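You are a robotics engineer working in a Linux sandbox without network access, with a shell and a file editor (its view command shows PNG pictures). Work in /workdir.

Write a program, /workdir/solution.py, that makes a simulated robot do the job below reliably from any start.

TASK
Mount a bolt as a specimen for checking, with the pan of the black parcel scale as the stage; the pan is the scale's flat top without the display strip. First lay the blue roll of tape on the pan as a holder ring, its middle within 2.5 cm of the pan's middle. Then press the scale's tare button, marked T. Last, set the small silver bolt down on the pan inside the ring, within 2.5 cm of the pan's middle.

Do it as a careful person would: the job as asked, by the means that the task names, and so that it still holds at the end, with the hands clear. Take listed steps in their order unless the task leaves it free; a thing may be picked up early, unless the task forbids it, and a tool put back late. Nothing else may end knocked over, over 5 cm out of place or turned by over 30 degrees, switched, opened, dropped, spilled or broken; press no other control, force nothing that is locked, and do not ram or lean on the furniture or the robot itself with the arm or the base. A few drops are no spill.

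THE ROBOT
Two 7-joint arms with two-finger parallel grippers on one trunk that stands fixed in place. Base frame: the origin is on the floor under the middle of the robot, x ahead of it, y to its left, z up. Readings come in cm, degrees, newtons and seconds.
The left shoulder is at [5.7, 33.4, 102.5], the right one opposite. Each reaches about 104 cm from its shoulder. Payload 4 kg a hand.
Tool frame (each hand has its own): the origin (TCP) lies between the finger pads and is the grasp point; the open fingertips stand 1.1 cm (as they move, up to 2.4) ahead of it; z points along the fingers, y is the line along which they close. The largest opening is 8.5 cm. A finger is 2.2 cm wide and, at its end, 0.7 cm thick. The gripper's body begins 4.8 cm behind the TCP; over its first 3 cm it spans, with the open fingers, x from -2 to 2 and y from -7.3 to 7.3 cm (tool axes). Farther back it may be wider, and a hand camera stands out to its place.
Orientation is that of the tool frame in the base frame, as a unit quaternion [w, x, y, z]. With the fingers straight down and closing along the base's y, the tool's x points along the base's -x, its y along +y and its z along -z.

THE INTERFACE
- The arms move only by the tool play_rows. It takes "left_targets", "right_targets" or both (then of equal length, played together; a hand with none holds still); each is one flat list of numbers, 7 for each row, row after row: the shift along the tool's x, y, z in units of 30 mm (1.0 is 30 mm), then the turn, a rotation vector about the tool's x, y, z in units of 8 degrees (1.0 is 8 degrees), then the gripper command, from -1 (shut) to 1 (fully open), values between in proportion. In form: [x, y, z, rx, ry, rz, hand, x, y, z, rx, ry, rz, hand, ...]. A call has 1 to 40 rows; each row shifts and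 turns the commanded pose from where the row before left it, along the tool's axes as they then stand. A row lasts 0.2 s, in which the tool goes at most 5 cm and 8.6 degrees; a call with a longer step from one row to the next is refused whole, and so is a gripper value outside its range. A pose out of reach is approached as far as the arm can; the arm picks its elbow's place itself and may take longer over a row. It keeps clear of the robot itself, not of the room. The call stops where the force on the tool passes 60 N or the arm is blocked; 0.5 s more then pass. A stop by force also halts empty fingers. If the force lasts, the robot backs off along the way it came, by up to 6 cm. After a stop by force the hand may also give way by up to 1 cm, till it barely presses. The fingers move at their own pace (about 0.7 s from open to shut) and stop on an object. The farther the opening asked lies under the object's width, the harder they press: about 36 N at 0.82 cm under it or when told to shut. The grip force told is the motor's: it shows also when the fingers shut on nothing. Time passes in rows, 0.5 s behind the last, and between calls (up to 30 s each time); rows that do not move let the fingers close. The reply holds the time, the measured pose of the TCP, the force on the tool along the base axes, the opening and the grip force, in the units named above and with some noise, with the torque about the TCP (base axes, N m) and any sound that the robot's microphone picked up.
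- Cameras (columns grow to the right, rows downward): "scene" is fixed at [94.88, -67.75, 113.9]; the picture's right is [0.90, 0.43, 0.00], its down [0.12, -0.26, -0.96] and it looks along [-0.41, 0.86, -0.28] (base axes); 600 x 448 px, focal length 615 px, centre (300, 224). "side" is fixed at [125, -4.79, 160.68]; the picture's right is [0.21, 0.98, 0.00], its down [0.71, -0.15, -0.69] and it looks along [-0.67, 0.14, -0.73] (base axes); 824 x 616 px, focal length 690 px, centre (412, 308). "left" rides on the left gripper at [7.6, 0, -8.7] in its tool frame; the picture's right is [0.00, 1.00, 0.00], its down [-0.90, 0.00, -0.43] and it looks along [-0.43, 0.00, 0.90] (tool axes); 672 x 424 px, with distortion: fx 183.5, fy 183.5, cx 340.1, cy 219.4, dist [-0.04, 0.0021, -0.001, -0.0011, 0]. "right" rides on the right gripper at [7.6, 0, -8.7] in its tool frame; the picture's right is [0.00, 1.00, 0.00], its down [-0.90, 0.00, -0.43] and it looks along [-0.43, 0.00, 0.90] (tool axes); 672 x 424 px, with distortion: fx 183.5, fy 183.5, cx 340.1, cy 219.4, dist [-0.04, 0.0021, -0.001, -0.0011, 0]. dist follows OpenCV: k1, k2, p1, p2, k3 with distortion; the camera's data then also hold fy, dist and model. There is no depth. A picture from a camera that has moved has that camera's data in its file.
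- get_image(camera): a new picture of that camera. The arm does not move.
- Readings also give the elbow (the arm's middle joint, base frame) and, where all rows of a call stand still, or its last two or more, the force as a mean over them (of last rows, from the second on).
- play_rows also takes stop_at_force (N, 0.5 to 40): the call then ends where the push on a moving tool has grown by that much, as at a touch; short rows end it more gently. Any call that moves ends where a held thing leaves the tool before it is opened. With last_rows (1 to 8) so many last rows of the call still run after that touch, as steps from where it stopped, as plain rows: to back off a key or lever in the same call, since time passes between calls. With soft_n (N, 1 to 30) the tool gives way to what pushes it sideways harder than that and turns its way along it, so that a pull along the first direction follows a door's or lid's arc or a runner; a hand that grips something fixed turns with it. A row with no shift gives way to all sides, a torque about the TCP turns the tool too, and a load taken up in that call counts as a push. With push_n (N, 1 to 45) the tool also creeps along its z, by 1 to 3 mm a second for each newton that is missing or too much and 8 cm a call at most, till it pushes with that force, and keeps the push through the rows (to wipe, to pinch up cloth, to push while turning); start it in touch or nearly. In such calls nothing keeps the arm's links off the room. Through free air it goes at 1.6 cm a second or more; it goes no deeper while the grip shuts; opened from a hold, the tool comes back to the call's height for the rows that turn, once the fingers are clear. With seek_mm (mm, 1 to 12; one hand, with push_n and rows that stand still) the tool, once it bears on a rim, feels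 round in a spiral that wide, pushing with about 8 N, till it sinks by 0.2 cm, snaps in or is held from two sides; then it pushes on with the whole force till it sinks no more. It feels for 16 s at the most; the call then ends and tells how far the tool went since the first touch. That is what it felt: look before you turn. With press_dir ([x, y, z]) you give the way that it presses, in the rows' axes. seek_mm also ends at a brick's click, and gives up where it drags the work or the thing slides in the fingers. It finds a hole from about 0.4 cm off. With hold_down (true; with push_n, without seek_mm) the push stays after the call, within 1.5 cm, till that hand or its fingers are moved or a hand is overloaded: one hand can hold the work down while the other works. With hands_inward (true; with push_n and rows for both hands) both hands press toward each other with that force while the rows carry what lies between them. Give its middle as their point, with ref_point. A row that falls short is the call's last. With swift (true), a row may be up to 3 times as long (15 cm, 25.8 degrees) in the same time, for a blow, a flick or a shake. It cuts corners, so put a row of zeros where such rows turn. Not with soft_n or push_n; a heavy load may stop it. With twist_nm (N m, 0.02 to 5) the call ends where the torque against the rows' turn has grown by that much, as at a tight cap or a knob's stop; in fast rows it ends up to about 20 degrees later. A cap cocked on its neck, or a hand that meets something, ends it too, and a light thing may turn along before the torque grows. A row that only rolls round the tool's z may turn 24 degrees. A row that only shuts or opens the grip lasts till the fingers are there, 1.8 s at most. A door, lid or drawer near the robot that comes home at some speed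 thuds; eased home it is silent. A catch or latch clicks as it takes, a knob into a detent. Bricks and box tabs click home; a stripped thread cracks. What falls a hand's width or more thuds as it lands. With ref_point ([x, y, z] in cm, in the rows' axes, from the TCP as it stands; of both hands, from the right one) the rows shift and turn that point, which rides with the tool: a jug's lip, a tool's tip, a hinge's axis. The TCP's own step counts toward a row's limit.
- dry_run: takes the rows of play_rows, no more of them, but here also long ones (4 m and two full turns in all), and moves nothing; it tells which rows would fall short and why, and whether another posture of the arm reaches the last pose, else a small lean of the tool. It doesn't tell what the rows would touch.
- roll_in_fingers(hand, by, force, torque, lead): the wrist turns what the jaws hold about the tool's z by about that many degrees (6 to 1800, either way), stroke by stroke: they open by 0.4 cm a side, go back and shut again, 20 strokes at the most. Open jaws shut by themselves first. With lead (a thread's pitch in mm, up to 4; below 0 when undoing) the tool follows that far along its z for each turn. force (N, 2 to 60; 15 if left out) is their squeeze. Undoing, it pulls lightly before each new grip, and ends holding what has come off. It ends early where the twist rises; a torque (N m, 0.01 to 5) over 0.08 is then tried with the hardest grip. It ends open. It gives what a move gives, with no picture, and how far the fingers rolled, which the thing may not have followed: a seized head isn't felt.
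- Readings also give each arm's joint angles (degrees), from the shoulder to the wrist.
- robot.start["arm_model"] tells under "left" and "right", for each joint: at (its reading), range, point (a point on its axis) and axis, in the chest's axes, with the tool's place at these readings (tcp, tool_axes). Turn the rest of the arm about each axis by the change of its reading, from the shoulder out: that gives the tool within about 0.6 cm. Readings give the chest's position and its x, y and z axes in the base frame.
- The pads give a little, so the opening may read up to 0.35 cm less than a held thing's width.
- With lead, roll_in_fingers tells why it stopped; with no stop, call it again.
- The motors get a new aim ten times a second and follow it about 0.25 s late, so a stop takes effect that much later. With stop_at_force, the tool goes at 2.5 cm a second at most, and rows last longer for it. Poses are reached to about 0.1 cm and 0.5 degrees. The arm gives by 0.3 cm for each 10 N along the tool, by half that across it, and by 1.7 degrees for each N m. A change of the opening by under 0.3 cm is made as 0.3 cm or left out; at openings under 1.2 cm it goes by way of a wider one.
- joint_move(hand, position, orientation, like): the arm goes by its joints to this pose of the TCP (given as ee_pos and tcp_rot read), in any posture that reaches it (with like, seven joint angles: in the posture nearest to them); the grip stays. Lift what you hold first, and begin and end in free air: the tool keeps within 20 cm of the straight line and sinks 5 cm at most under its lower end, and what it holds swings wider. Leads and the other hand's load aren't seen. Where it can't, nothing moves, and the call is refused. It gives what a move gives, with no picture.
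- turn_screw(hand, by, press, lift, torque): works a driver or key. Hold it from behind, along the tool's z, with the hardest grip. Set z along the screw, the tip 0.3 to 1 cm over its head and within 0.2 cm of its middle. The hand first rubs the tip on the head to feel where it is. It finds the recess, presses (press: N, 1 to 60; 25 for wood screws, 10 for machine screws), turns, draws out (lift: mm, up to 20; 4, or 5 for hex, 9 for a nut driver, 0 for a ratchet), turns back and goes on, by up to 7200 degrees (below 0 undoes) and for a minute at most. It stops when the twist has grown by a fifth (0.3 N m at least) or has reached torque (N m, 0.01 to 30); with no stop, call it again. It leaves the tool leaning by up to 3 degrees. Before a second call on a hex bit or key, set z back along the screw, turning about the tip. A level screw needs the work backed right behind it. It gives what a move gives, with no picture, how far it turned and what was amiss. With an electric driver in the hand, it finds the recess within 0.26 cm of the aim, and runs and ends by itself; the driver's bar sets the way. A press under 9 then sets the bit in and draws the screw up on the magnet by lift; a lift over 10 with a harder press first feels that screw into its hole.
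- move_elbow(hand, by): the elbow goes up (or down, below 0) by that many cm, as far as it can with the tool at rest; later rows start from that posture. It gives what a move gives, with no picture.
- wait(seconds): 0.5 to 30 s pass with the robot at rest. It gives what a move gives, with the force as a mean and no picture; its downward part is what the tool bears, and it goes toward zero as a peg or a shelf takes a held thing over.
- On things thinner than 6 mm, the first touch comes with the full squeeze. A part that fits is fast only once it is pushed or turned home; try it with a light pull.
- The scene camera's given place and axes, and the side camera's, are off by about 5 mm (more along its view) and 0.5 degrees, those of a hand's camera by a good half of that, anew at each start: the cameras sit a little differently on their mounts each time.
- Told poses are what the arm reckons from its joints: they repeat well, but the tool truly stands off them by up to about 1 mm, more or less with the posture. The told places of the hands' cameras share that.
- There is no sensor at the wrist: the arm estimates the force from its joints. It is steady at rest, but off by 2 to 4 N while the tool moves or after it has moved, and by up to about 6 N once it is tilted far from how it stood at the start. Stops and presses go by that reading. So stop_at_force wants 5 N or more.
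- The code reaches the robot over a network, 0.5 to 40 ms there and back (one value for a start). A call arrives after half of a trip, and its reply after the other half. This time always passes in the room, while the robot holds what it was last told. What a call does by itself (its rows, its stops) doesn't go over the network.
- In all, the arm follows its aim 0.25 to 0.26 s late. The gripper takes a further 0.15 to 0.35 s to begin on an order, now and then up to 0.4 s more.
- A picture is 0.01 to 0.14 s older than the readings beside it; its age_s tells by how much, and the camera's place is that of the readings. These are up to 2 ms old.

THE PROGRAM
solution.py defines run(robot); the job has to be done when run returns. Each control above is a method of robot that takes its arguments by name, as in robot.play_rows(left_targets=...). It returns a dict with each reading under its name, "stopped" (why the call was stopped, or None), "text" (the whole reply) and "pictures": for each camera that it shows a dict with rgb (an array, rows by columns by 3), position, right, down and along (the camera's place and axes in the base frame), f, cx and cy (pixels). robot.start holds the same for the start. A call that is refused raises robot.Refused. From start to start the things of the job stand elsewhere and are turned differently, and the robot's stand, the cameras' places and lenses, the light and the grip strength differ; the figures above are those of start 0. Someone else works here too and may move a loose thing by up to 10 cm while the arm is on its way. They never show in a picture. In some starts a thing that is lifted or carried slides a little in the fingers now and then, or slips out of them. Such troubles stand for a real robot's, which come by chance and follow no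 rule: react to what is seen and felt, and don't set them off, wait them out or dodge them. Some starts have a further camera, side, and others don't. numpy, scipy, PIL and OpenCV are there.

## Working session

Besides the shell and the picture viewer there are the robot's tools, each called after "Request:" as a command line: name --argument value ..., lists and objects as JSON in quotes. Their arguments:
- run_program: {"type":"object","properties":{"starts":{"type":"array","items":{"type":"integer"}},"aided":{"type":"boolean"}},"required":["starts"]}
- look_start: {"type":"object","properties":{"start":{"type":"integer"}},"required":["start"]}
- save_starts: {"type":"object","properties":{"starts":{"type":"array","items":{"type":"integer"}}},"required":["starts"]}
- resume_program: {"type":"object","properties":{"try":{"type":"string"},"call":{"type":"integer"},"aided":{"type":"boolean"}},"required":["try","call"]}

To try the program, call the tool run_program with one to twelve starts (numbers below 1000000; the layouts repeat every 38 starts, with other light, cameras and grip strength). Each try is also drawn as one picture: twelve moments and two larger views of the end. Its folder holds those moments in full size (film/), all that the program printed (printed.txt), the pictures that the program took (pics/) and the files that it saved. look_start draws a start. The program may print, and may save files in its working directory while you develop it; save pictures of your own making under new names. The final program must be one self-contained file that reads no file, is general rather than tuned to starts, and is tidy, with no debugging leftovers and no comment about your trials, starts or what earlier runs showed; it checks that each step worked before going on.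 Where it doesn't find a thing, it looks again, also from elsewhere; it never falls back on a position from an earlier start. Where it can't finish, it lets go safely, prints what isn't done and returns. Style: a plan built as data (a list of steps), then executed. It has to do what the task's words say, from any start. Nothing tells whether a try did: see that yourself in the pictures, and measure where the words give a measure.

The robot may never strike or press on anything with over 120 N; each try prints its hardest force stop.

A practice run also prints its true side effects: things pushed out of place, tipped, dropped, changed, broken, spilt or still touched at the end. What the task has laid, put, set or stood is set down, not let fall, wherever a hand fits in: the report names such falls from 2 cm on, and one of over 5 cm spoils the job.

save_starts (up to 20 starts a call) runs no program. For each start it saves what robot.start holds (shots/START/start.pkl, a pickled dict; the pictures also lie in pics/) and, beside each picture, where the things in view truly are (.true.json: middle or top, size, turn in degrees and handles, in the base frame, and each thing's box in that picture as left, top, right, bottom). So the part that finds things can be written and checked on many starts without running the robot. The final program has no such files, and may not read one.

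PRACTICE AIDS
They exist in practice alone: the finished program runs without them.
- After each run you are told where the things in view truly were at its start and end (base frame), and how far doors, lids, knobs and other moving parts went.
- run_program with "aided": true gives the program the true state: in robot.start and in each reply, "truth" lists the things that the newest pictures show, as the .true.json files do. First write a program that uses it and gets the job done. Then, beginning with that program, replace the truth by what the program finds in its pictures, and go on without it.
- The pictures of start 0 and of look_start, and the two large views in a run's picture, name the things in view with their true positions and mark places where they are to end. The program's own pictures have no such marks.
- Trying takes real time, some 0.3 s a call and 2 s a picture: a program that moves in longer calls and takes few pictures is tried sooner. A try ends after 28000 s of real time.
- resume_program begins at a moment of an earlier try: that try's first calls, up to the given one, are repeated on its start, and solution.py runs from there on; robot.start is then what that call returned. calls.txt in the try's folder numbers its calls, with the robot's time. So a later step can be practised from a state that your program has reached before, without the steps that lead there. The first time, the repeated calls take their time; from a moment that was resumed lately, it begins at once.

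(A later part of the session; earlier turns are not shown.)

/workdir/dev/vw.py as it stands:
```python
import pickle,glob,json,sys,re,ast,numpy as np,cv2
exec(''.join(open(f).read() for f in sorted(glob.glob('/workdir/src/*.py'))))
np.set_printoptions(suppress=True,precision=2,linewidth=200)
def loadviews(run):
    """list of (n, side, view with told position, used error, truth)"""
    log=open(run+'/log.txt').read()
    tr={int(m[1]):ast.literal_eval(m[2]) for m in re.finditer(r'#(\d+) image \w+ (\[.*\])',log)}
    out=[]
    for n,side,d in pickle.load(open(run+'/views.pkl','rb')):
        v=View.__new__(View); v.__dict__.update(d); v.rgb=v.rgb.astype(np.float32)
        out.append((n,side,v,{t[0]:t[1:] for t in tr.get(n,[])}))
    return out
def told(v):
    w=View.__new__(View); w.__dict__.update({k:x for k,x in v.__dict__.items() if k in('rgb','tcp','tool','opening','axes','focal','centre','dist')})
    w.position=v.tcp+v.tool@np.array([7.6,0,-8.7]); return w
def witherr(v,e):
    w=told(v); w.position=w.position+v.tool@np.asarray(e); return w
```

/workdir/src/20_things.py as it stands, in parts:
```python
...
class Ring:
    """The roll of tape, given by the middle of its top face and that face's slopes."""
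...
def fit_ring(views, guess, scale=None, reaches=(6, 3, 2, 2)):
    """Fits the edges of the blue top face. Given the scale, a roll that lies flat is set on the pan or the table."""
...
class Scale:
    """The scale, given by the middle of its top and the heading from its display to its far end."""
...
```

Request:
run_program --starts '[50,51,52,53,54,55,56,57,58,59,60,61]' --aided true

```text
start 50: the program ran to its end; ended at 85 s after 55 calls; force stops 0; side effects: none; picture: runs/008_start50/film.png
truly, at the start (base frame, cm): masking tape middle [70.0, 18.0, 81.2], turned -90.0 degrees; parcel scale pan top [76.8, -2.0, 81.8], turned -90.0 degrees; parcel scale tare button middle [66.4, -7.5, 81.9], slid to -0.0 (shut 0.0, open 0.2); bolt middle [70.0, -19.0, 81.0], turned -90.0 degrees; parcel scale middle [75.0, -2.0, 80.9], turned -90.0 degrees
truly, at the end (base frame, cm): masking tape middle [76.9, -1.9, 83.0], turned -111.0 degrees; parcel scale pan top [76.8, -2.0, 81.8], turned -90.0 degrees; parcel scale tare button middle [66.4, -7.5, 81.9], slid to -0.0 (shut 0.0, open 0.2); bolt middle [77.0, -1.8, 82.8], turned -82.0 degrees
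truly, parts that move: parcel scale tare button slides from 0 (shut) to 2 (open) mm: -0 at the start, -0 to 1.6 on the way, -0 at the end; navy box lid turns from 0 (shut) to 150 (open) degrees: -0 at the start, -0 to -0 on the way, -0 at the end
lay ring: the ring is no longer under the hand
Done: the ring is 0.2 cm and the bolt 0.3 cm from the middle of the tared pan.

start 51: the program ran to its end; ended at 81 s after 54 calls; force stops 0; side effects: none; picture: runs/008_start51/film.png
truly, at the start (base frame, cm): masking tape middle [65.0, 18.0, 81.2], turned -90.0 degrees; parcel scale pan top [71.8, -2.0, 81.8], turned -90.0 degrees; parcel scale tare button middle [61.4, -7.5, 81.9], slid to -0.0 (shut 0.0, open 0.2); bolt middle [65.0, -19.0, 81.0], turned -90.0 degrees; parcel scale middle [70.0, -2.0, 80.9], turned -90.0 degrees; navy box lid middle [84.9, 33.2, 83.9], turned to -0.0 degrees (shut 0.0, open 150.0); cardboard offcut middle [82.5, 10.0, 80.1], turned -80.0 degrees; navy box middle [85.1, 33.2, 82.0], turned -88.0 degrees
truly, at the end (base frame, cm): masking tape middle [71.9, -2.0, 83.0], turned -104.0 degrees; parcel scale pan top [71.8, -2.0, 81.8], turned -90.0 degrees; parcel scale tare button middle [61.4, -7.5, 81.9], slid to -0.0 (shut 0.0, open 0.2); bolt middle [72.0, -2.0, 82.8], turned -88.0 degrees; navy box lid middle [84.9, 33.2, 83.9], turned to -0.0 degrees (shut 0.0, open 150.0); parcel scale middle [70.0, -2.0, 80.9], turned -90.0 degrees; navy box middle [85.1, 33.2, 82.0], turned -88.0 degrees; packing slip middle [83.5, -19.5, 80.0], turned -87.0 degrees
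truly, parts that move: parcel scale tare button slides from 0 (shut) to 2 (open) mm: -0 at the start, -0 to 1.6 on the way, -0 at the end; navy box lid turns from 0 (shut) to 150 (open) degrees: -0 at the start, -0 to -0 on the way, -0 at the end
Done: the ring is 0.5 cm and the bolt 0.3 cm from the middle of the tared pan.

start 52: the program ran to its end; ended at 76 s after 50 calls; force stops 0; side effects: none; picture: runs/008_start52/film.png
truly, at the start (base frame, cm): masking tape middle [65.0, 18.0, 81.2], turned -90.0 degrees; parcel scale pan top [71.8, -2.0, 81.8], turned -90.0 degrees; parcel scale tare button middle [61.4, -7.5, 81.9], slid to -0.0 (shut 0.0, open 0.2); bolt middle [65.0, -19.0, 81.0], turned -90.0 degrees; parcel scale middle [70.0, -2.0, 80.9], turned -90.0 degrees; cardboard offcut middle [82.5, 10.0, 80.1], turned -80.0 degrees; navy box lid middle [84.9, 33.2, 83.9], turned to -0.0 degrees (shut 0.0, open 150.0); packing slip middle [83.5, -19.5, 80.0], turned -87.0 degrees; navy box middle [85.1, 33.2, 82.0], turned -88.0 degrees; cardboard offcut middle [88.6, 9.8, 80.1], turned 15.0 degrees; ink pad middle [88.0, -33.5, 80.8], turned -90.0 degrees
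truly, at the end (base frame, cm): masking tape middle [72.0, -2.0, 83.0], turned -113.0 degrees; parcel scale pan top [71.8, -2.0, 81.8], turned -90.0 degrees; parcel scale tare button middle [61.4, -7.5, 81.9], slid to -0.0 (shut 0.0, open 0.2); bolt middle [72.0, -1.9, 82.8], turned -86.0 degrees; navy box lid middle [84.9, 33.2, 83.9], turned to -0.0 degrees (shut 0.0, open 150.0); parcel scale middle [70.0, -2.0, 80.9], turned -90.0 degrees; navy box middle [85.1, 33.2, 82.0], turned -88.0 degrees; packing slip middle [83.5, -19.5, 80.0], turned -87.0 degrees
truly, parts that move: parcel scale tare button slides from 0 (shut) to 2 (open) mm: -0 at the start, -0 to 1.2 on the way, -0 at the end; navy box lid turns from 0 (shut) to 150 (open) degrees: -0 at the start, -0 to -0 on the way, -0 at the end
Done: the ring is 0.2 cm and the bolt 0.1 cm from the middle of the tared pan.

start 53: the program ran to its end; ended at 77 s after 51 calls; force stops 0; side effects: none; picture: runs/008_start53/film.png
truly, at the start (base frame, cm): masking tape middle [60.0, 28.0, 81.2], turned -90.0 degrees; parcel scale pan top [66.8, 8.0, 81.8], turned -90.0 degrees; parcel scale tare button middle [56.4, 2.5, 81.9], slid to -0.0 (shut 0.0, open 0.2); bolt middle [60.0, -9.0, 81.0], turned -90.0 degrees; navy box lid middle [79.9, 43.2, 83.9], turned to -0.0 degrees (shut 0.0, open 150.0); navy box middle [80.1, 43.2, 82.0], turned -88.0 degrees; cardboard offcut middle [77.5, 20.0, 80.1], turned -80.0 degrees; parcel scale middle [65.0, 8.0, 80.9], turned -90.0 degrees; cardboard offcut middle [83.6, 19.8, 80.1], turned 15.0 degrees; paint brush middle [82.6, 55.2, 83.2], turned -165.0 degrees; packing slip middle [78.5, -9.5, 80.0], turned -87.0 degrees;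 small zip bag middle [89.2, 41.7, 81.0], its own corners [[86.7, 36.8, 81.0], [92.6, 37.4, 81.1], [91.7, 46.4, 81.0], [85.8, 45.8, 80.9]], 100% lying open; uppermost zip bag middle [90.5, 43.1, 81.4], its own corners [[87.9, 38.2, 81.6], [93.9, 38.7, 81.6], [93.1, 47.7, 81.2], [87.1, 47.1, 81.2]], 100% lying open; small zip bag middle [90.5, 45.0, 81.1], its own corners [[87.6, 40.3, 81.2], [93.6, 40.5, 81.3], [93.4, 49.5, 80.9], [87.4, 49.3, 80.9]], 100% lying open; small zip bag middle [90.5, 45.7, 80.8], its own corners [[87.3, 41.2, 80.8], [93.3, 40.9, 80.8], [93.7, 49.9, 80.7], [87.7, 50.2, 80.7]], 100% lying open
truly, at the end (base frame, cm): masking tape middle [66.9, 8.0, 83.0], turned -115.0 degrees; parcel scale pan top [66.8, 8.0, 81.8], turned -90.0 degrees; parcel scale tare button middle [56.4, 2.5, 81.9], slid to -0.0 (shut 0.0, open 0.2); bolt middle [66.9, 8.1, 82.8], turned -79.0 degrees; parcel scale middle [65.0, 8.0, 80.9], turned -90.0 degrees; cardboard offcut middle [77.5, 20.0, 80.1], turned -80.0 degrees; navy box lid middle [79.9, 43.2, 83.9], turned to -0.0 degrees (shut 0.0, open 150.0); ink pad middle [83.0, -23.5, 80.8], turned -90.0 degrees; navy box middle [80.1, 43.2, 82.0], turned -88.0 degrees; packing slip middle [78.5, -9.5, 80.0], turned -87.0 degrees; cardboard offcut middle [83.6, 19.8, 80.1], turned 15.0 degrees
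truly, parts that move: parcel scale tare button slides from 0 (shut) to 2 (open) mm: -0 at the start, -0 to 1.5 on the way, -0 at the end; navy box lid turns from 0 (shut) to 150 (open) degrees: -0 at the start, -0 to -0 on the way, -0 at the end
Done: the ring is 0.1 cm and the bolt 0.1 cm from the middle of the tared pan.

start 54: the program ran to its end; ended at 71 s after 44 calls; force stops 0; side effects: none; picture: runs/008_start54/film.png
truly, at the start (base frame, cm): masking tape middle [70.0, 18.0, 81.2], turned -90.0 degrees; parcel scale pan top [76.8, -2.0, 81.8], turned -90.0 degrees; parcel scale tare button middle [66.4, -7.5, 81.9], slid to -0.0 (shut 0.0, open 0.2); bolt middle [70.0, -19.0, 81.0], turned -90.0 degrees; parcel scale middle [75.0, -2.0, 80.9], turned -90.0 degrees; cardboard offcut middle [87.5, 10.0, 80.1], turned -80.0 degrees
truly, at the end (base frame, cm): masking tape middle [76.8, -2.0, 83.0], turned -103.0 degrees; parcel scale pan top [76.8, -2.0, 81.8], turned -90.0 degrees; parcel scale tare button middle [66.4, -7.5, 81.9], slid to -0.0 (shut 0.0, open 0.2); bolt middle [77.0, -1.9, 82.8], turned -83.0 degrees
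truly, parts that move: parcel scale tare button slides from 0 (shut) to 2 (open) mm: -0 at the start, -0 to 1.6 on the way, -0 at the end; navy box lid turns from 0 (shut) to 150 (open) degrees: -0 at the start, -0 to -0 on the way, -0 at the end
Done: the ring is 0.1 cm and the bolt 0.3 cm from the middle of the tared pan.

start 55: the program ran to its end; ended at 73 s after 44 calls; force stops 0; side effects: none; picture: runs/008_start55/film.png
truly, at the start (base frame, cm): masking tape middle [75.0, 8.0, 81.2], turned -90.0 degrees; parcel scale pan top [81.8, -12.0, 81.8], turned -90.0 degrees; parcel scale tare button middle [71.4, -17.5, 81.9], slid to -0.0 (shut 0.0, open 0.2); bolt middle [75.0, -29.0, 81.0], turned -90.0 degrees; parcel scale middle [80.0, -12.0, 80.9], turned -90.0 degrees
truly, at the end (base frame, cm): masking tape middle [81.8, -12.0, 83.0], turned -105.0 degrees; parcel scale pan top [81.8, -12.0, 81.8], turned -90.0 degrees; parcel scale tare button middle [71.4, -17.5, 81.9], slid to -0.0 (shut 0.0, open 0.2); bolt middle [82.0, -11.9, 82.8], turned -79.0 degrees; parcel scale middle [80.0, -12.0, 80.9], turned -90.0 degrees
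truly, parts that move: parcel scale tare button slides from 0 (shut) to 2 (open) mm: -0 at the start, -0 to 1.6 on the way, -0 at the end; navy box lid turns from 0 (shut) to 150 (open) degrees: -0 at the start, -0 to -0 on the way, -0 at the end
Done: the ring is 0.2 cm and the bolt 0.2 cm from the middle of the tared pan.

start 56: the program ran to its end; ended at 77 s after 50 calls; force stops 0; side effects: none; picture: runs/008_start56/film.png
truly, at the start (base frame, cm): masking tape middle [75.0, 23.0, 81.2], turned -90.0 degrees; parcel scale pan top [81.8, 3.0, 81.8], turned -90.0 degrees; parcel scale tare button middle [71.4, -2.5, 81.9], slid to -0.0 (shut 0.0, open 0.2); bolt middle [75.0, -14.0, 81.0], turned -90.0 degrees; parcel scale middle [80.0, 3.0, 80.9], turned -90.0 degrees
truly, at the end (base frame, cm): masking tape middle [81.8, 3.1, 83.0], turned -109.0 degrees; parcel scale pan top [81.8, 3.0, 81.8], turned -90.0 degrees; parcel scale tare button middle [71.4, -2.5, 81.9], slid to -0.0 (shut 0.0, open 0.2); bolt middle [81.8, 3.0, 82.8], turned -85.0 degrees
truly, parts that move: parcel scale tare button slides from 0 (shut) to 2 (open) mm: -0 at the start, -0 to 1 on the way, -0 at the end; navy box lid turns from 0 (shut) to 150 (open) degrees: -0 at the start, -0 to -0 on the way, -0 at the end
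Done: the ring is 0.1 cm and the bolt 0.2 cm from the middle of the tared pan.

start 57: the program ran to its end; ended at 88 s after 56 calls; force stops 0; side effects: none; picture: runs/008_start57/film.png
truly, at the start (base frame, cm): masking tape middle [65.0, 28.0, 81.2], turned -90.0 degrees; parcel scale pan top [71.8, 8.0, 81.8], turned -90.0 degrees; parcel scale tare button middle [61.4, 2.5, 81.9], slid to -0.0 (shut 0.0, open 0.2); bolt middle [65.0, -9.0, 81.0], turned -90.0 degrees; parcel scale middle [70.0, 8.0, 80.9], turned -90.0 degrees; cardboard offcut middle [82.5, 20.0, 80.1], turned -80.0 degrees
truly, at the end (base frame, cm): masking tape middle [71.8, 8.2, 83.0], turned -103.0 degrees; parcel scale pan top [71.8, 8.0, 81.8], turned -90.0 degrees; parcel scale tare button middle [61.4, 2.5, 81.9], slid to -0.0 (shut 0.0, open 0.2); bolt middle [71.7, 8.1, 82.8], turned -80.0 degrees; parcel scale middle [70.0, 8.0, 80.9], turned -90.0 degrees; cardboard offcut middle [82.5, 20.0, 80.1], turned -80.0 degrees; navy box lid middle [84.9, 43.2, 83.9], turned to -0.0 degrees (shut 0.0, open 150.0)
truly, parts that move: parcel scale tare button slides from 0 (shut) to 2 (open) mm: -0 at the start, -0 to 1.1 on the way, -0 at the end; navy box lid turns from 0 (shut) to 150 (open) degrees: -0 at the start, -0 to -0 on the way, -0 at the end
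lay ring: the ring is no longer under the hand
Done: the ring is 0.2 cm and the bolt 0.2 cm from the middle of the tared pan.

start 58: the program ran to its end; ended at 72 s after 44 calls; force stops 0; side effects: none; picture: runs/008_start58/film.png
truly, at the start (base frame, cm): masking tape middle [75.0, 18.0, 81.2], turned -90.0 degrees; parcel scale pan top [81.8, -2.0, 81.8], turned -90.0 degrees; parcel scale tare button middle [71.4, -7.5, 81.9], slid to -0.0 (shut 0.0, open 0.2); bolt middle [75.0, -19.0, 81.0], turned -90.0 degrees; parcel scale middle [80.0, -2.0, 80.9], turned -90.0 degrees
truly, at the end (base frame, cm): masking tape middle [81.8, -1.9, 83.0], turned -102.0 degrees; parcel scale pan top [81.8, -2.0, 81.8], turned -90.0 degrees; parcel scale tare button middle [71.4, -7.5, 81.9], slid to -0.0 (shut 0.0, open 0.2); bolt middle [81.9, -2.0, 82.8], turned -95.0 degrees
truly, parts that move: parcel scale tare button slides from 0 (shut) to 2 (open) mm: -0 at the start, -0 to 1.3 on the way, -0 at the end; navy box lid turns from 0 (shut) to 150 (open) degrees: -0 at the start, -0 to -0 on the way, -0 at the end
Done: the ring is 0.2 cm and the bolt 0.1 cm from the middle of the tared pan.

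start 59: the program ran to its end; ended at 69 s after 44 calls; force stops 0; side effects: none; picture: runs/008_start59/film.png
truly, at the start (base frame, cm): masking tape middle [65.0, 8.0, 81.2], turned -90.0 degrees; parcel scale pan top [71.8, -12.0, 81.8], turned -90.0 degrees; parcel scale tare button middle [61.4, -17.5, 81.9], slid to -0.0 (shut 0.0, open 0.2); bolt middle [65.0, -29.0, 81.0], turned -90.0 degrees; parcel scale middle [70.0, -12.0, 80.9], turned -90.0 degrees; packing slip middle [83.5, -29.5, 80.0], turned -87.0 degrees
truly, at the end (base frame, cm): masking tape middle [71.9, -12.1, 83.0], turned -106.0 degrees; parcel scale pan top [71.8, -12.0, 81.8], turned -90.0 degrees; parcel scale tare button middle [61.4, -17.5, 81.9], slid to -0.0 (shut 0.0, open 0.2); bolt middle [71.9, -12.0, 82.8], turned -94.0 degrees; parcel scale middle [70.0, -12.0, 80.9], turned -90.0 degrees; navy box lid middle [84.9, 23.2, 83.9], turned to -0.0 degrees (shut 0.0, open 150.0); packing slip middle [83.5, -29.5, 80.0], turned -87.0 degrees; navy box middle [85.1, 23.2, 82.0], turned -88.0 degrees
truly, parts that move: parcel scale tare button slides from 0 (shut) to 2 (open) mm: -0 at the start, -0 to 1.1 on the way, -0 at the end; navy box lid turns from 0 (shut) to 150 (open) degrees: -0 at the start, -0 to -0 on the way, -0 at the end
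Done: the ring is 0.1 cm and the bolt 0.2 cm from the middle of the tared pan.

start 60: the program ran to its end; ended at 89 s after 56 calls; force stops 0; side effects: none; picture: runs/008_start60/film.png
truly, at the start (base frame, cm): masking tape middle [80.0, 28.0, 81.2], turned -90.0 degrees; parcel scale pan top [86.8, 8.0, 81.8], turned -90.0 degrees; parcel scale tare button middle [76.4, 2.5, 81.9], slid to -0.0 (shut 0.0, open 0.2); bolt middle [80.0, -9.0, 81.0], turned -90.0 degrees
truly, at the end (base frame, cm): masking tape middle [86.9, 7.9, 83.0], turned -103.0 degrees; parcel scale pan top [86.8, 8.0, 81.8], turned -90.0 degrees; parcel scale tare button middle [76.4, 2.5, 81.9], slid to -0.0 (shut 0.0, open 0.2); bolt middle [86.9, 7.7, 82.8], turned -83.0 degrees
truly, parts that move: parcel scale tare button slides from 0 (shut) to 2 (open) mm: -0 at the start, -0 to 1 on the way, -0 at the end; navy box lid turns from 0 (shut) to 150 (open) degrees: -0 at the start, -0 to -0 on the way, -0 at the end
lay ring: stopped in row 8 (left hand): the held thing left the tool
Done: the ring is 0.2 cm and the bolt 0.5 cm from the middle of the tared pan.

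start 61: the program ran to its end; ended at 74 s after 45 calls; force stops 0; side effects: none; picture: runs/008_start61/film.png
truly, at the start (base frame, cm): masking tape middle [65.0, 28.0, 81.2], turned -90.0 degrees; parcel scale pan top [71.8, 8.0, 81.8], turned -90.0 degrees; parcel scale tare button middle [61.4, 2.5, 81.9], slid to -0.0 (shut 0.0, open 0.2); bolt middle [65.0, -9.0, 81.0], turned -90.0 degrees; parcel scale middle [70.0, 8.0, 80.9], turned -90.0 degrees; cardboard offcut middle [82.5, 20.0, 80.1], turned -80.0 degrees
truly, at the end (base frame, cm): masking tape middle [71.9, 8.1, 83.0], turned -106.0 degrees; parcel scale pan top [71.8, 8.0, 81.8], turned -90.0 degrees; parcel scale tare button middle [61.4, 2.5, 81.9], slid to -0.0 (shut 0.0, open 0.2); bolt middle [71.8, 8.1, 82.8], turned -82.0 degrees; parcel scale middle [70.0, 8.0, 80.9], turned -90.0 degrees; cardboard offcut middle [82.5, 20.0, 80.1], turned -80.0 degrees; navy box lid middle [84.9, 43.2, 83.9], turned to -0.0 degrees (shut 0.0, open 150.0)
truly, parts that move: parcel scale tare button slides from 0 (shut) to 2 (open) mm: -0 at the start, -0 to 1 on the way, -0 at the end; navy box lid turns from 0 (shut) to 150 (open) degrees: -0 at the start, -0 to -0 on the way, -0 at the end
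Done: the ring is 0.2 cm and the bolt 0.1 cm from the middle of the tared pan.
```

```bash
cd /workdir && cat > dev/brief.py <<'EOF'
import sys,re,ast
for run in sys.argv[1:]:
    out=[]; last={}
    for l in open(run+'/log.txt'):
        m=re.match(r'\s+#(\d+) image (\w+) (\[.*\])',l)
        if m:
            for t in ast.literal_eval(m[3]):
                if t[0] in last and max(abs(a-b) for a,b in zip(t[1],last[t[0]]))>.5: out.append(f'<{t[0][:4]} {t[1]}'+(f' tilt {t[2]}' if t[2] and t[2]>3 else '')+'>')
                last[t[0]]=t[1]
            out.append('i'+m[2][0]); continue
        m=re.match(r'\s+#(\d+) play_rows (\w+) (\d+) touch (\S+)',l)
        if m:
            out.append(m[2][0].upper()+('!' if 'stopped' in l else '')+('c' if 'click' in l else '')+('THUD' if 'thud' in l else '')); continue
        if l.startswith('=='): out.append('['+l[3:].strip()+']')
        elif 'lower_to_touch' in l: out.append('(%.1f)'%float(l.split('>')[1]))
        elif l.startswith(('Trace','  File')): out.append(l)
    print(run.split('/')[-1],' '.join(out))
EOF
python dev/brief.py runs/008_start5[012367] runs/008_start6[01]
```

```text
008_start50 [survey] il ir [lay_ring] L il L <mask [66.7, 22.4, 81.2]> il [FAILED] [let_go] L [lay_ring] L <mask [65.6, 23.9, 81.2]> il L R ir R L il L il L L L <mask [65.5, 23.7, 82.7]> il L <mask [77.0, -1.8, 84.2]> il L! (0.2) L L L <mask [76.9, -1.9, 83.0]> il [press_tare] L il L il L!c (-0.2) L L il [set_bolt] L R ir R ir R R R <bolt [76.8, -1.9, 86.3]> ir R! (0.1) R R R <bolt [77.0, -1.8, 82.8]> ir [withdraw] R il ir
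008_start51 [survey] il ir [lay_ring] L il L il L L L <mask [65.0, 17.9, 82.9]> il L <mask [71.6, -2.0, 84.2]> il L! (0.2) L L L <mask [71.9, -2.0, 83.0]> il [press_tare] L il L il L!c (-0.3) L L il [set_bolt] L R ir R ir R R R <bolt [71.8, -2.0, 86.2]> ir R! (-0.1) R R R <bolt [72.0, -2.0, 82.8]> ir [withdraw] R il ir [take_bolt_off] R ir [withdraw] R il ir [take_bolt_off] R ir [withdraw] R il ir
008_start52 [survey] il ir [lay_ring] L il L <mask [71.2, 25.7, 81.2]> il L L il L L il L L L <mask [71.2, 25.7, 82.9]> il L <mask [72.0, -1.9, 84.1]> il L! (0.2) L L L <mask [72.0, -2.0, 83.0]> il [press_tare] L il L il L!c (-0.3) L L il [set_bolt] L R ir R ir R R R <bolt [71.9, -2.0, 86.3]> ir R! (-0.1) R R R <bolt [72.0, -1.9, 82.8]> ir [withdraw] R il ir
008_start53 [survey] il ir [lay_ring] L il L <mask [63.2, 33.4, 81.3]> il L L <mask [64.6, 35.6, 81.2]> il L L il L L L <mask [64.6, 35.5, 82.8]> il L <mask [66.8, 7.9, 84.3]> il L! (0.0) L L L <mask [66.9, 8.0, 83.0]> il [press_tare] L il L il L!c (-0.3) L L il [set_bolt] L R ir R ir R R R <bolt [66.9, 8.0, 86.1]> ir R! (0.2) R R R L <bolt [66.9, 8.1, 82.8]> il [withdraw] L il ir
008_start56 [survey] il ir [lay_ring] L il L <mask [76.3, 29.9, 81.3]> il L L <mask [76.8, 32.1, 81.2]> il L L il L L L <mask [76.8, 32.1, 82.8]> il L <mask [81.8, 3.0, 84.5]> il L! (-0.2) L L L <mask [81.8, 3.1, 83.0]> il [press_tare] L il L il L!c (-0.4) L L il [set_bolt] L R ir R ir R R R <bolt [81.8, 2.9, 86.5]> ir R! (-0.3) R R R <bolt [81.8, 3.0, 82.8]> ir [withdraw] R il ir
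008_start57 [survey] il ir [lay_ring] L il L <mask [56.8, 25.4, 81.2]> il [FAILED] [let_go] L [lay_ring] L il L R ir R L il L il L L L <mask [56.7, 25.5, 83.1]> il L <mask [71.8, 8.2, 84.5]> il L! (-0.1) L L L <mask [71.8, 8.2, 83.0]> il [press_tare] L il L il L!c (-0.4) L L il [set_bolt] L R ir R ir R R R <bolt [72.0, 8.0, 86.1]> ir R! (0.1) R R R L <bolt [71.7, 8.1, 82.8]> il [withdraw] L il ir
008_start60 [survey] il ir [lay_ring] L il L il L L L <mask [80.0, 28.0, 82.8]> il L! [FAILED] [let_go] L L [lay_ring] L <mask [81.8, 23.0, 81.2]> il L il L L L <mask [81.7, 22.9, 84.6]> il L <mask [86.8, 8.0, 84.4]> il L! (0.2) L L L <mask [86.9, 7.9, 83.0]> il [press_tare] L il L il L!c (-0.2) L L il [set_bolt] L R ir R L il L L L <bolt [87.0, 8.0, 86.6]> il L! (-0.1) L L L <bolt [86.9, 7.7, 82.8]> il [withdraw] L il ir
008_start61 [survey] il ir [lay_ring] L il L il L L L <mask [65.1, 28.0, 82.7]> il L <mask [71.9, 8.1, 84.2]> il L! (0.0) L L L <mask [71.9, 8.1, 83.0]> il [press_tare] L il L il L!c (-0.3) L L il [set_bolt] L R ir R ir R R R <bolt [71.6, 8.0, 86.2]> ir R! (0.0) R R R L <bolt [71.8, 8.1, 82.8]> il [withdraw] L il ir
```

View /workdir/runs/008_start60/film.png

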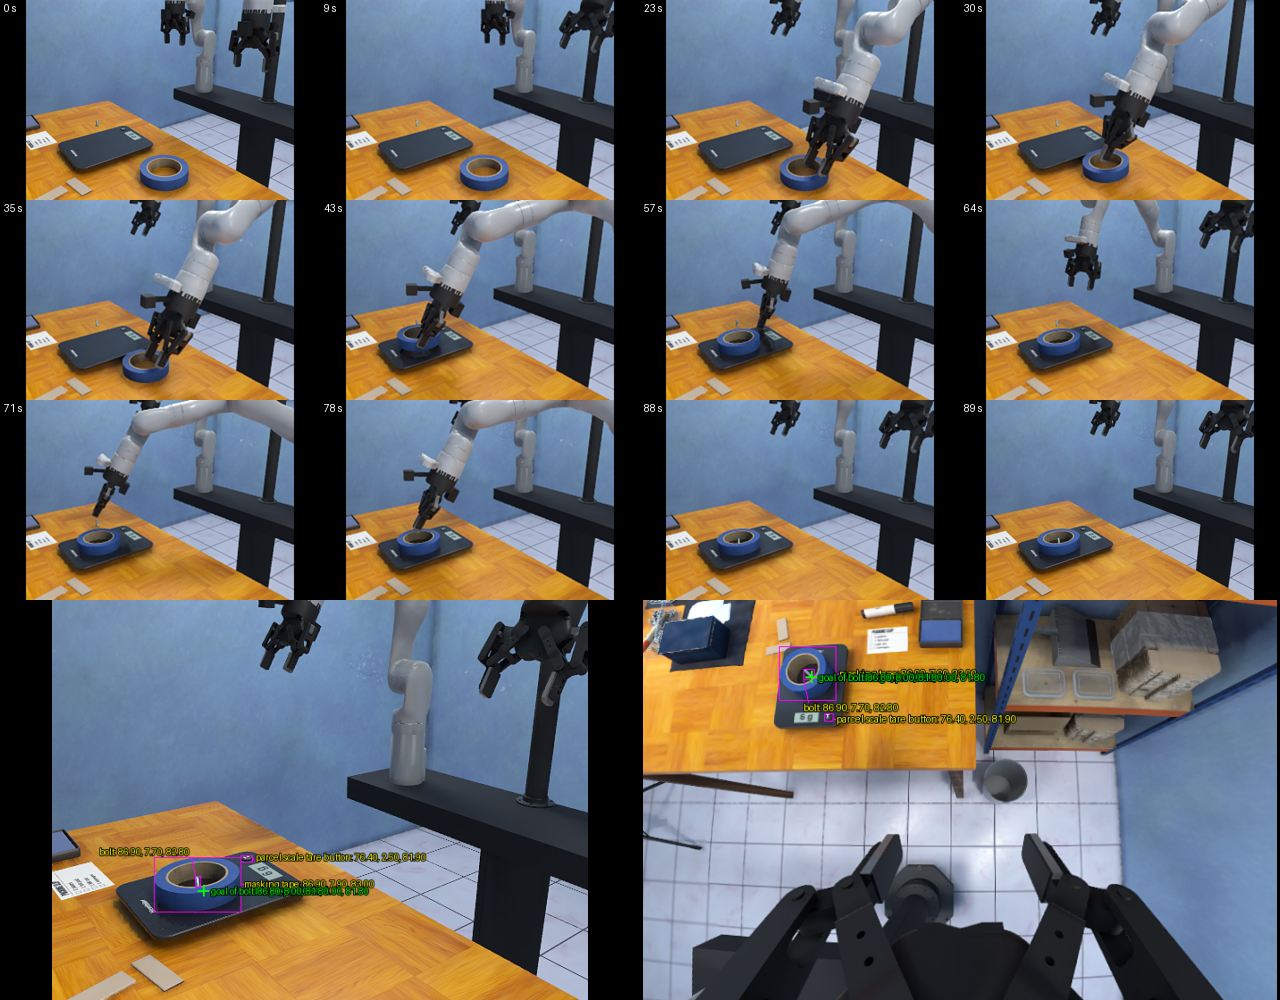

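```bash
cd /workdir && f(){ cut -c1-200 $1/log.txt | sed 's/err \[array.*//; s/ J \[[^]]*\]//' ; }; f runs/008_start50 | sed -n 14,40p; echo; f runs/008_start51 | tail -32
```

```text
pick_up ['Ring[70.01 18.06 79.75] lean 0.0', '[76.7  -1.88 81.58]', 'ring']
    plan_grasp -> Grasp left tilt 21 open 4.3 az -13 tcp [70.59 22.65 83.05]
  #7 play_rows left 5 touch None t 21.9 [70.7, 22.69, 86.22] F [0.2, 0.1, -0.7] w 4.32 []
  #8 image left [('masking', [66.7, 22.4, 81.2], 0, -92.0), ('bolt', [70.0, -19.0, 81.0], 0, -90.0), ('parcel ', [75.0, -2.0, 80.9], 0, -90.0)]
    observe -> Scale pan[76.8  -1.82 81.63] 0.5 None 
== FAILED
== let_go
let_go []
  #9 play_rows left 2 touch None t 23.0 [70.64, 22.71, 89.7] F [0.2, -3.7, -1.6] w 4.32 []
== lay_ring
look_at ['[76.8  -1.82 81.63]', '2', '26']
  #10 play_rows left 6 touch None t 24.9 [70.36, 1.28, 95.46] F [-1.8, -1.2, -0.6] w 8.52 []
  #11 image left [('masking', [65.6, 23.9, 81.2], 0, -92.0), ('bolt', [70.0, -19.0, 81.0], 0, -90.0), ('parcel ', [75.0, -2.0, 80.9], 0, -90.0)]
    observe -> Scale pan[76.77 -1.92 81.66] 0.2 None 
look_at ['[ 65.   -19.84  81.63]', '4', '28']
park []
  #12 play_rows left 10 touch None t 27.6 [49.88, 29.01, 107.94] F [0.6, -1.5, -1.7] w 8.48 []
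  #13 play_rows right 5 touch None t 29.9 [56.19, -21.9, 97.41] F [0.1, 1.3, 2.1] w 8.52 []
  #14 image right [('masking', [65.6, 23.9, 81.2], 0, -92.0), ('bolt', [70.0, -19.0, 81.0], 0, -90.0), ('parcel ', [75.0, -2.0, 80.9], 0, -90.0)]
    observe -> Scale pan[76.79 -1.96 81.58] -0.1 Ring[65.68 24.26 79.86] lean 0.0 
look_at ['[65.68 24.26 79.86]', '4']
park []
  #15 play_rows right 5 touch None t 31.8 [49.91, -29.02, 108.01] F [-0.1, 1.4, 2.0] w 8.52 []
  #16 play_rows left 6 touch None t 33.5 [56.72, 25.58, 91.36] F [-1.0, -2.2, -1.0] w 8.48 []
  #17 image left [('masking', [65.6, 23.9, 81.2], 0, -92.0), ('bolt', [70.0, -19.0, 81.0], 0, -90.0), ('parcel ', [75.0, -2.0, 80.9], 0, -90.0)]
    observe -> Scale pan[76.72 -1.79 81.57] 0.2 Ring[65.55 23.94 79.78] lean 0.0 
pick_up ['Ring[65.55 23.94 79.78] lean 0.0', '[76.72 -1.79 81.57]', 'ring']

  #43 image left [('masking', [71.9, -2.0, 83.0], 0, -104.0), ('bolt', [72.0, -2.0, 82.8], 0, -88.0), ('parcel ', [70.0, -2.0, 80.9], 0, -90.0)]
  #44 image right [('masking', [71.9, -2.0, 83.0], 0, -104.0), ('bolt', [72.0, -2.0, 82.8], 0, -88.0), ('parcel ', [70.0, -2.0, 80.9], 0, -90.0)]
    observe -> Scale pan[71.62 -2.2  81.73] 0.0 None 
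    spot_bolt -> Bolt[72.42 -1.37 81.73] 60.0
    plan_grasp -> Grasp right tilt 15 open 3.0 az 25 tcp [71.55 -2.2  85.25]
== take_bolt_off
look_at ['[72.02 -1.97 81.84]', '7', '22']
  #45 play_rows right 8 touch None t 72.9 [61.47, -6.92, 91.15] F [2.1, 0.6, 1.3] w 8.53 []
  #46 image right [('masking', [71.9, -2.0, 83.0], 0, -104.0), ('bolt', [72.0, -2.0, 82.8], 0, -88.0), ('parcel ', [70.0, -2.0, 80.9], 0, -90.0)]
    observe -> Scale pan[71.77 -2.03 81.82] 0.1 Ring[71.89 -2.02 81.73] lean 0.0 
    spot_bolt -> Bolt[72.02 -2.05 81.82] None
== withdraw
park []
  #47 play_rows right 8 touch None t 75.3 [49.89, -29.06, 107.99] F [0.1, 0.5, 0.7] w 8.53 []
  #48 image left [('masking', [71.9, -2.0, 83.0], 0, -104.0), ('bolt', [72.0, -2.0, 82.8], 0, -88.0), ('parcel ', [70.0, -2.0, 80.9], 0, -90.0)]
  #49 image right [('masking', [71.9, -2.0, 83.0], 0, -104.0), ('bolt', [72.0, -2.0, 82.8], 0, -88.0), ('parcel ', [70.0, -2.0, 80.9], 0, -90.0)]
    observe -> Scale pan[71.71 -2.14 81.69] 0.2 Ring[71.92 -2.18 81.98] lean 4.8 
    spot_bolt -> Bolt[71.98 -2.05 81.69] None
    plan_grasp -> Grasp right tilt 15 open 3.0 az 25 tcp [71.55 -2.27 85.22]
== take_bolt_off
look_at ['[72.02 -2.05 81.82]', '7', '22']
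  #50 play_rows right 8 touch None t 78.4 [61.54, -7.0, 91.29] F [0.4, -1.0, 0.9] w 8.53 []
  #51 image right [('masking', [71.9, -2.0, 83.0], 0, -104.0), ('bolt', [72.0, -2.0, 82.8], 0, -88.0), ('parcel ', [70.0, -2.0, 80.9], 0, -90.0)]
    observe -> Scale pan[71.78 -2.06 81.82] 0.1 Ring[71.93 -2.04 81.69] lean 0.0 
    spot_bolt -> Bolt[72.02 -2.05 81.82] None
== withdraw
park []
  #52 play_rows right 8 touch None t 80.9 [50.0, -29.04, 108.03] F [0.9, -0.9, 1.6] w 8.53 []
  #53 image left [('masking', [71.9, -2.0, 83.0], 0, -104.0), ('bolt', [72.0, -2.0, 82.8], 0, -88.0), ('parcel ', [70.0, -2.0, 80.9], 0, -90.0)]
  #54 image right [('masking', [71.9, -2.0, 83.0], 0, -104.0), ('bolt', [72.0, -2.0, 82.8], 0, -88.0), ('parcel ', [70.0, -2.0, 80.9], 0, -90.0)]
    observe -> Scale pan[71.74 -2.14 81.71] 0.3 Ring[72.27 -2.28 81.82] lean 0.0 
    spot_bolt -> Bolt[72.06 -1.97 81.71] None
```

```bash
cd /workdir && cat > dev/t12.py <<'EOF'
exec(open('/workdir/dev/vw.py').read())
V={n:v for n,s,v,T in loadviews('runs/008_start50')}
W={n:v for n,s,v,T in loadviews('runs/008_start57')}
X={n:v for n,s,v,T in loadviews('runs/008_start51')}
ims=[V[8],V[11],W[8],W[11],X[43],X[44]]
ims=[v.rgb.astype(np.uint8) for v in ims]
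cv2.imwrite('v/a.png',np.vstack([np.hstack(ims[i:i+2]) for i in(0,2,4)])[...,::-1])
sc=Scale(np.array([70,-2,81.75]),0.); g=Ring(np.array([71.9,-2,84.25]),np.zeros(2))
for a,b in((43,44),(48,49),(53,54)):
    print([None if r is None else (r.top,r.lean) for r in (fit_ring([X[a]],g,sc),fit_ring([X[b]],g,sc),fit_ring([X[a],X[b]],g,sc))])
for n in(3,43,48,53,4,44,49,54): v=X[n]; print(n,v.tool.T@(v.position-v.tcp)-[7.6,0,-8.7])
EOF
python dev/t12.py
```

```text
[(array([72.47, -2.46, 84.25]), 0.0), (array([71.75, -2.17, 84.25]), 0.0), None]
[(array([72.46, -2.46, 84.25]), 0.0), (array([71.76, -2.14, 84.25]), 0.0), None]
[(array([72.47, -2.46, 84.25]), 0.0), (array([71.82, -2.14, 84.25]), 0.0), None]
3 [-0.45 -0.27  0.18]
43 [-0.43 -0.28  0.2 ]
48 [-0.43 -0.28  0.2 ]
53 [-0.43 -0.28  0.18]
4 [ 0.06 -0.19 -0.26]
44 [ 0.05 -0.2  -0.23]
49 [ 0.04 -0.19 -0.23]
54 [ 0.04 -0.19 -0.22]
```

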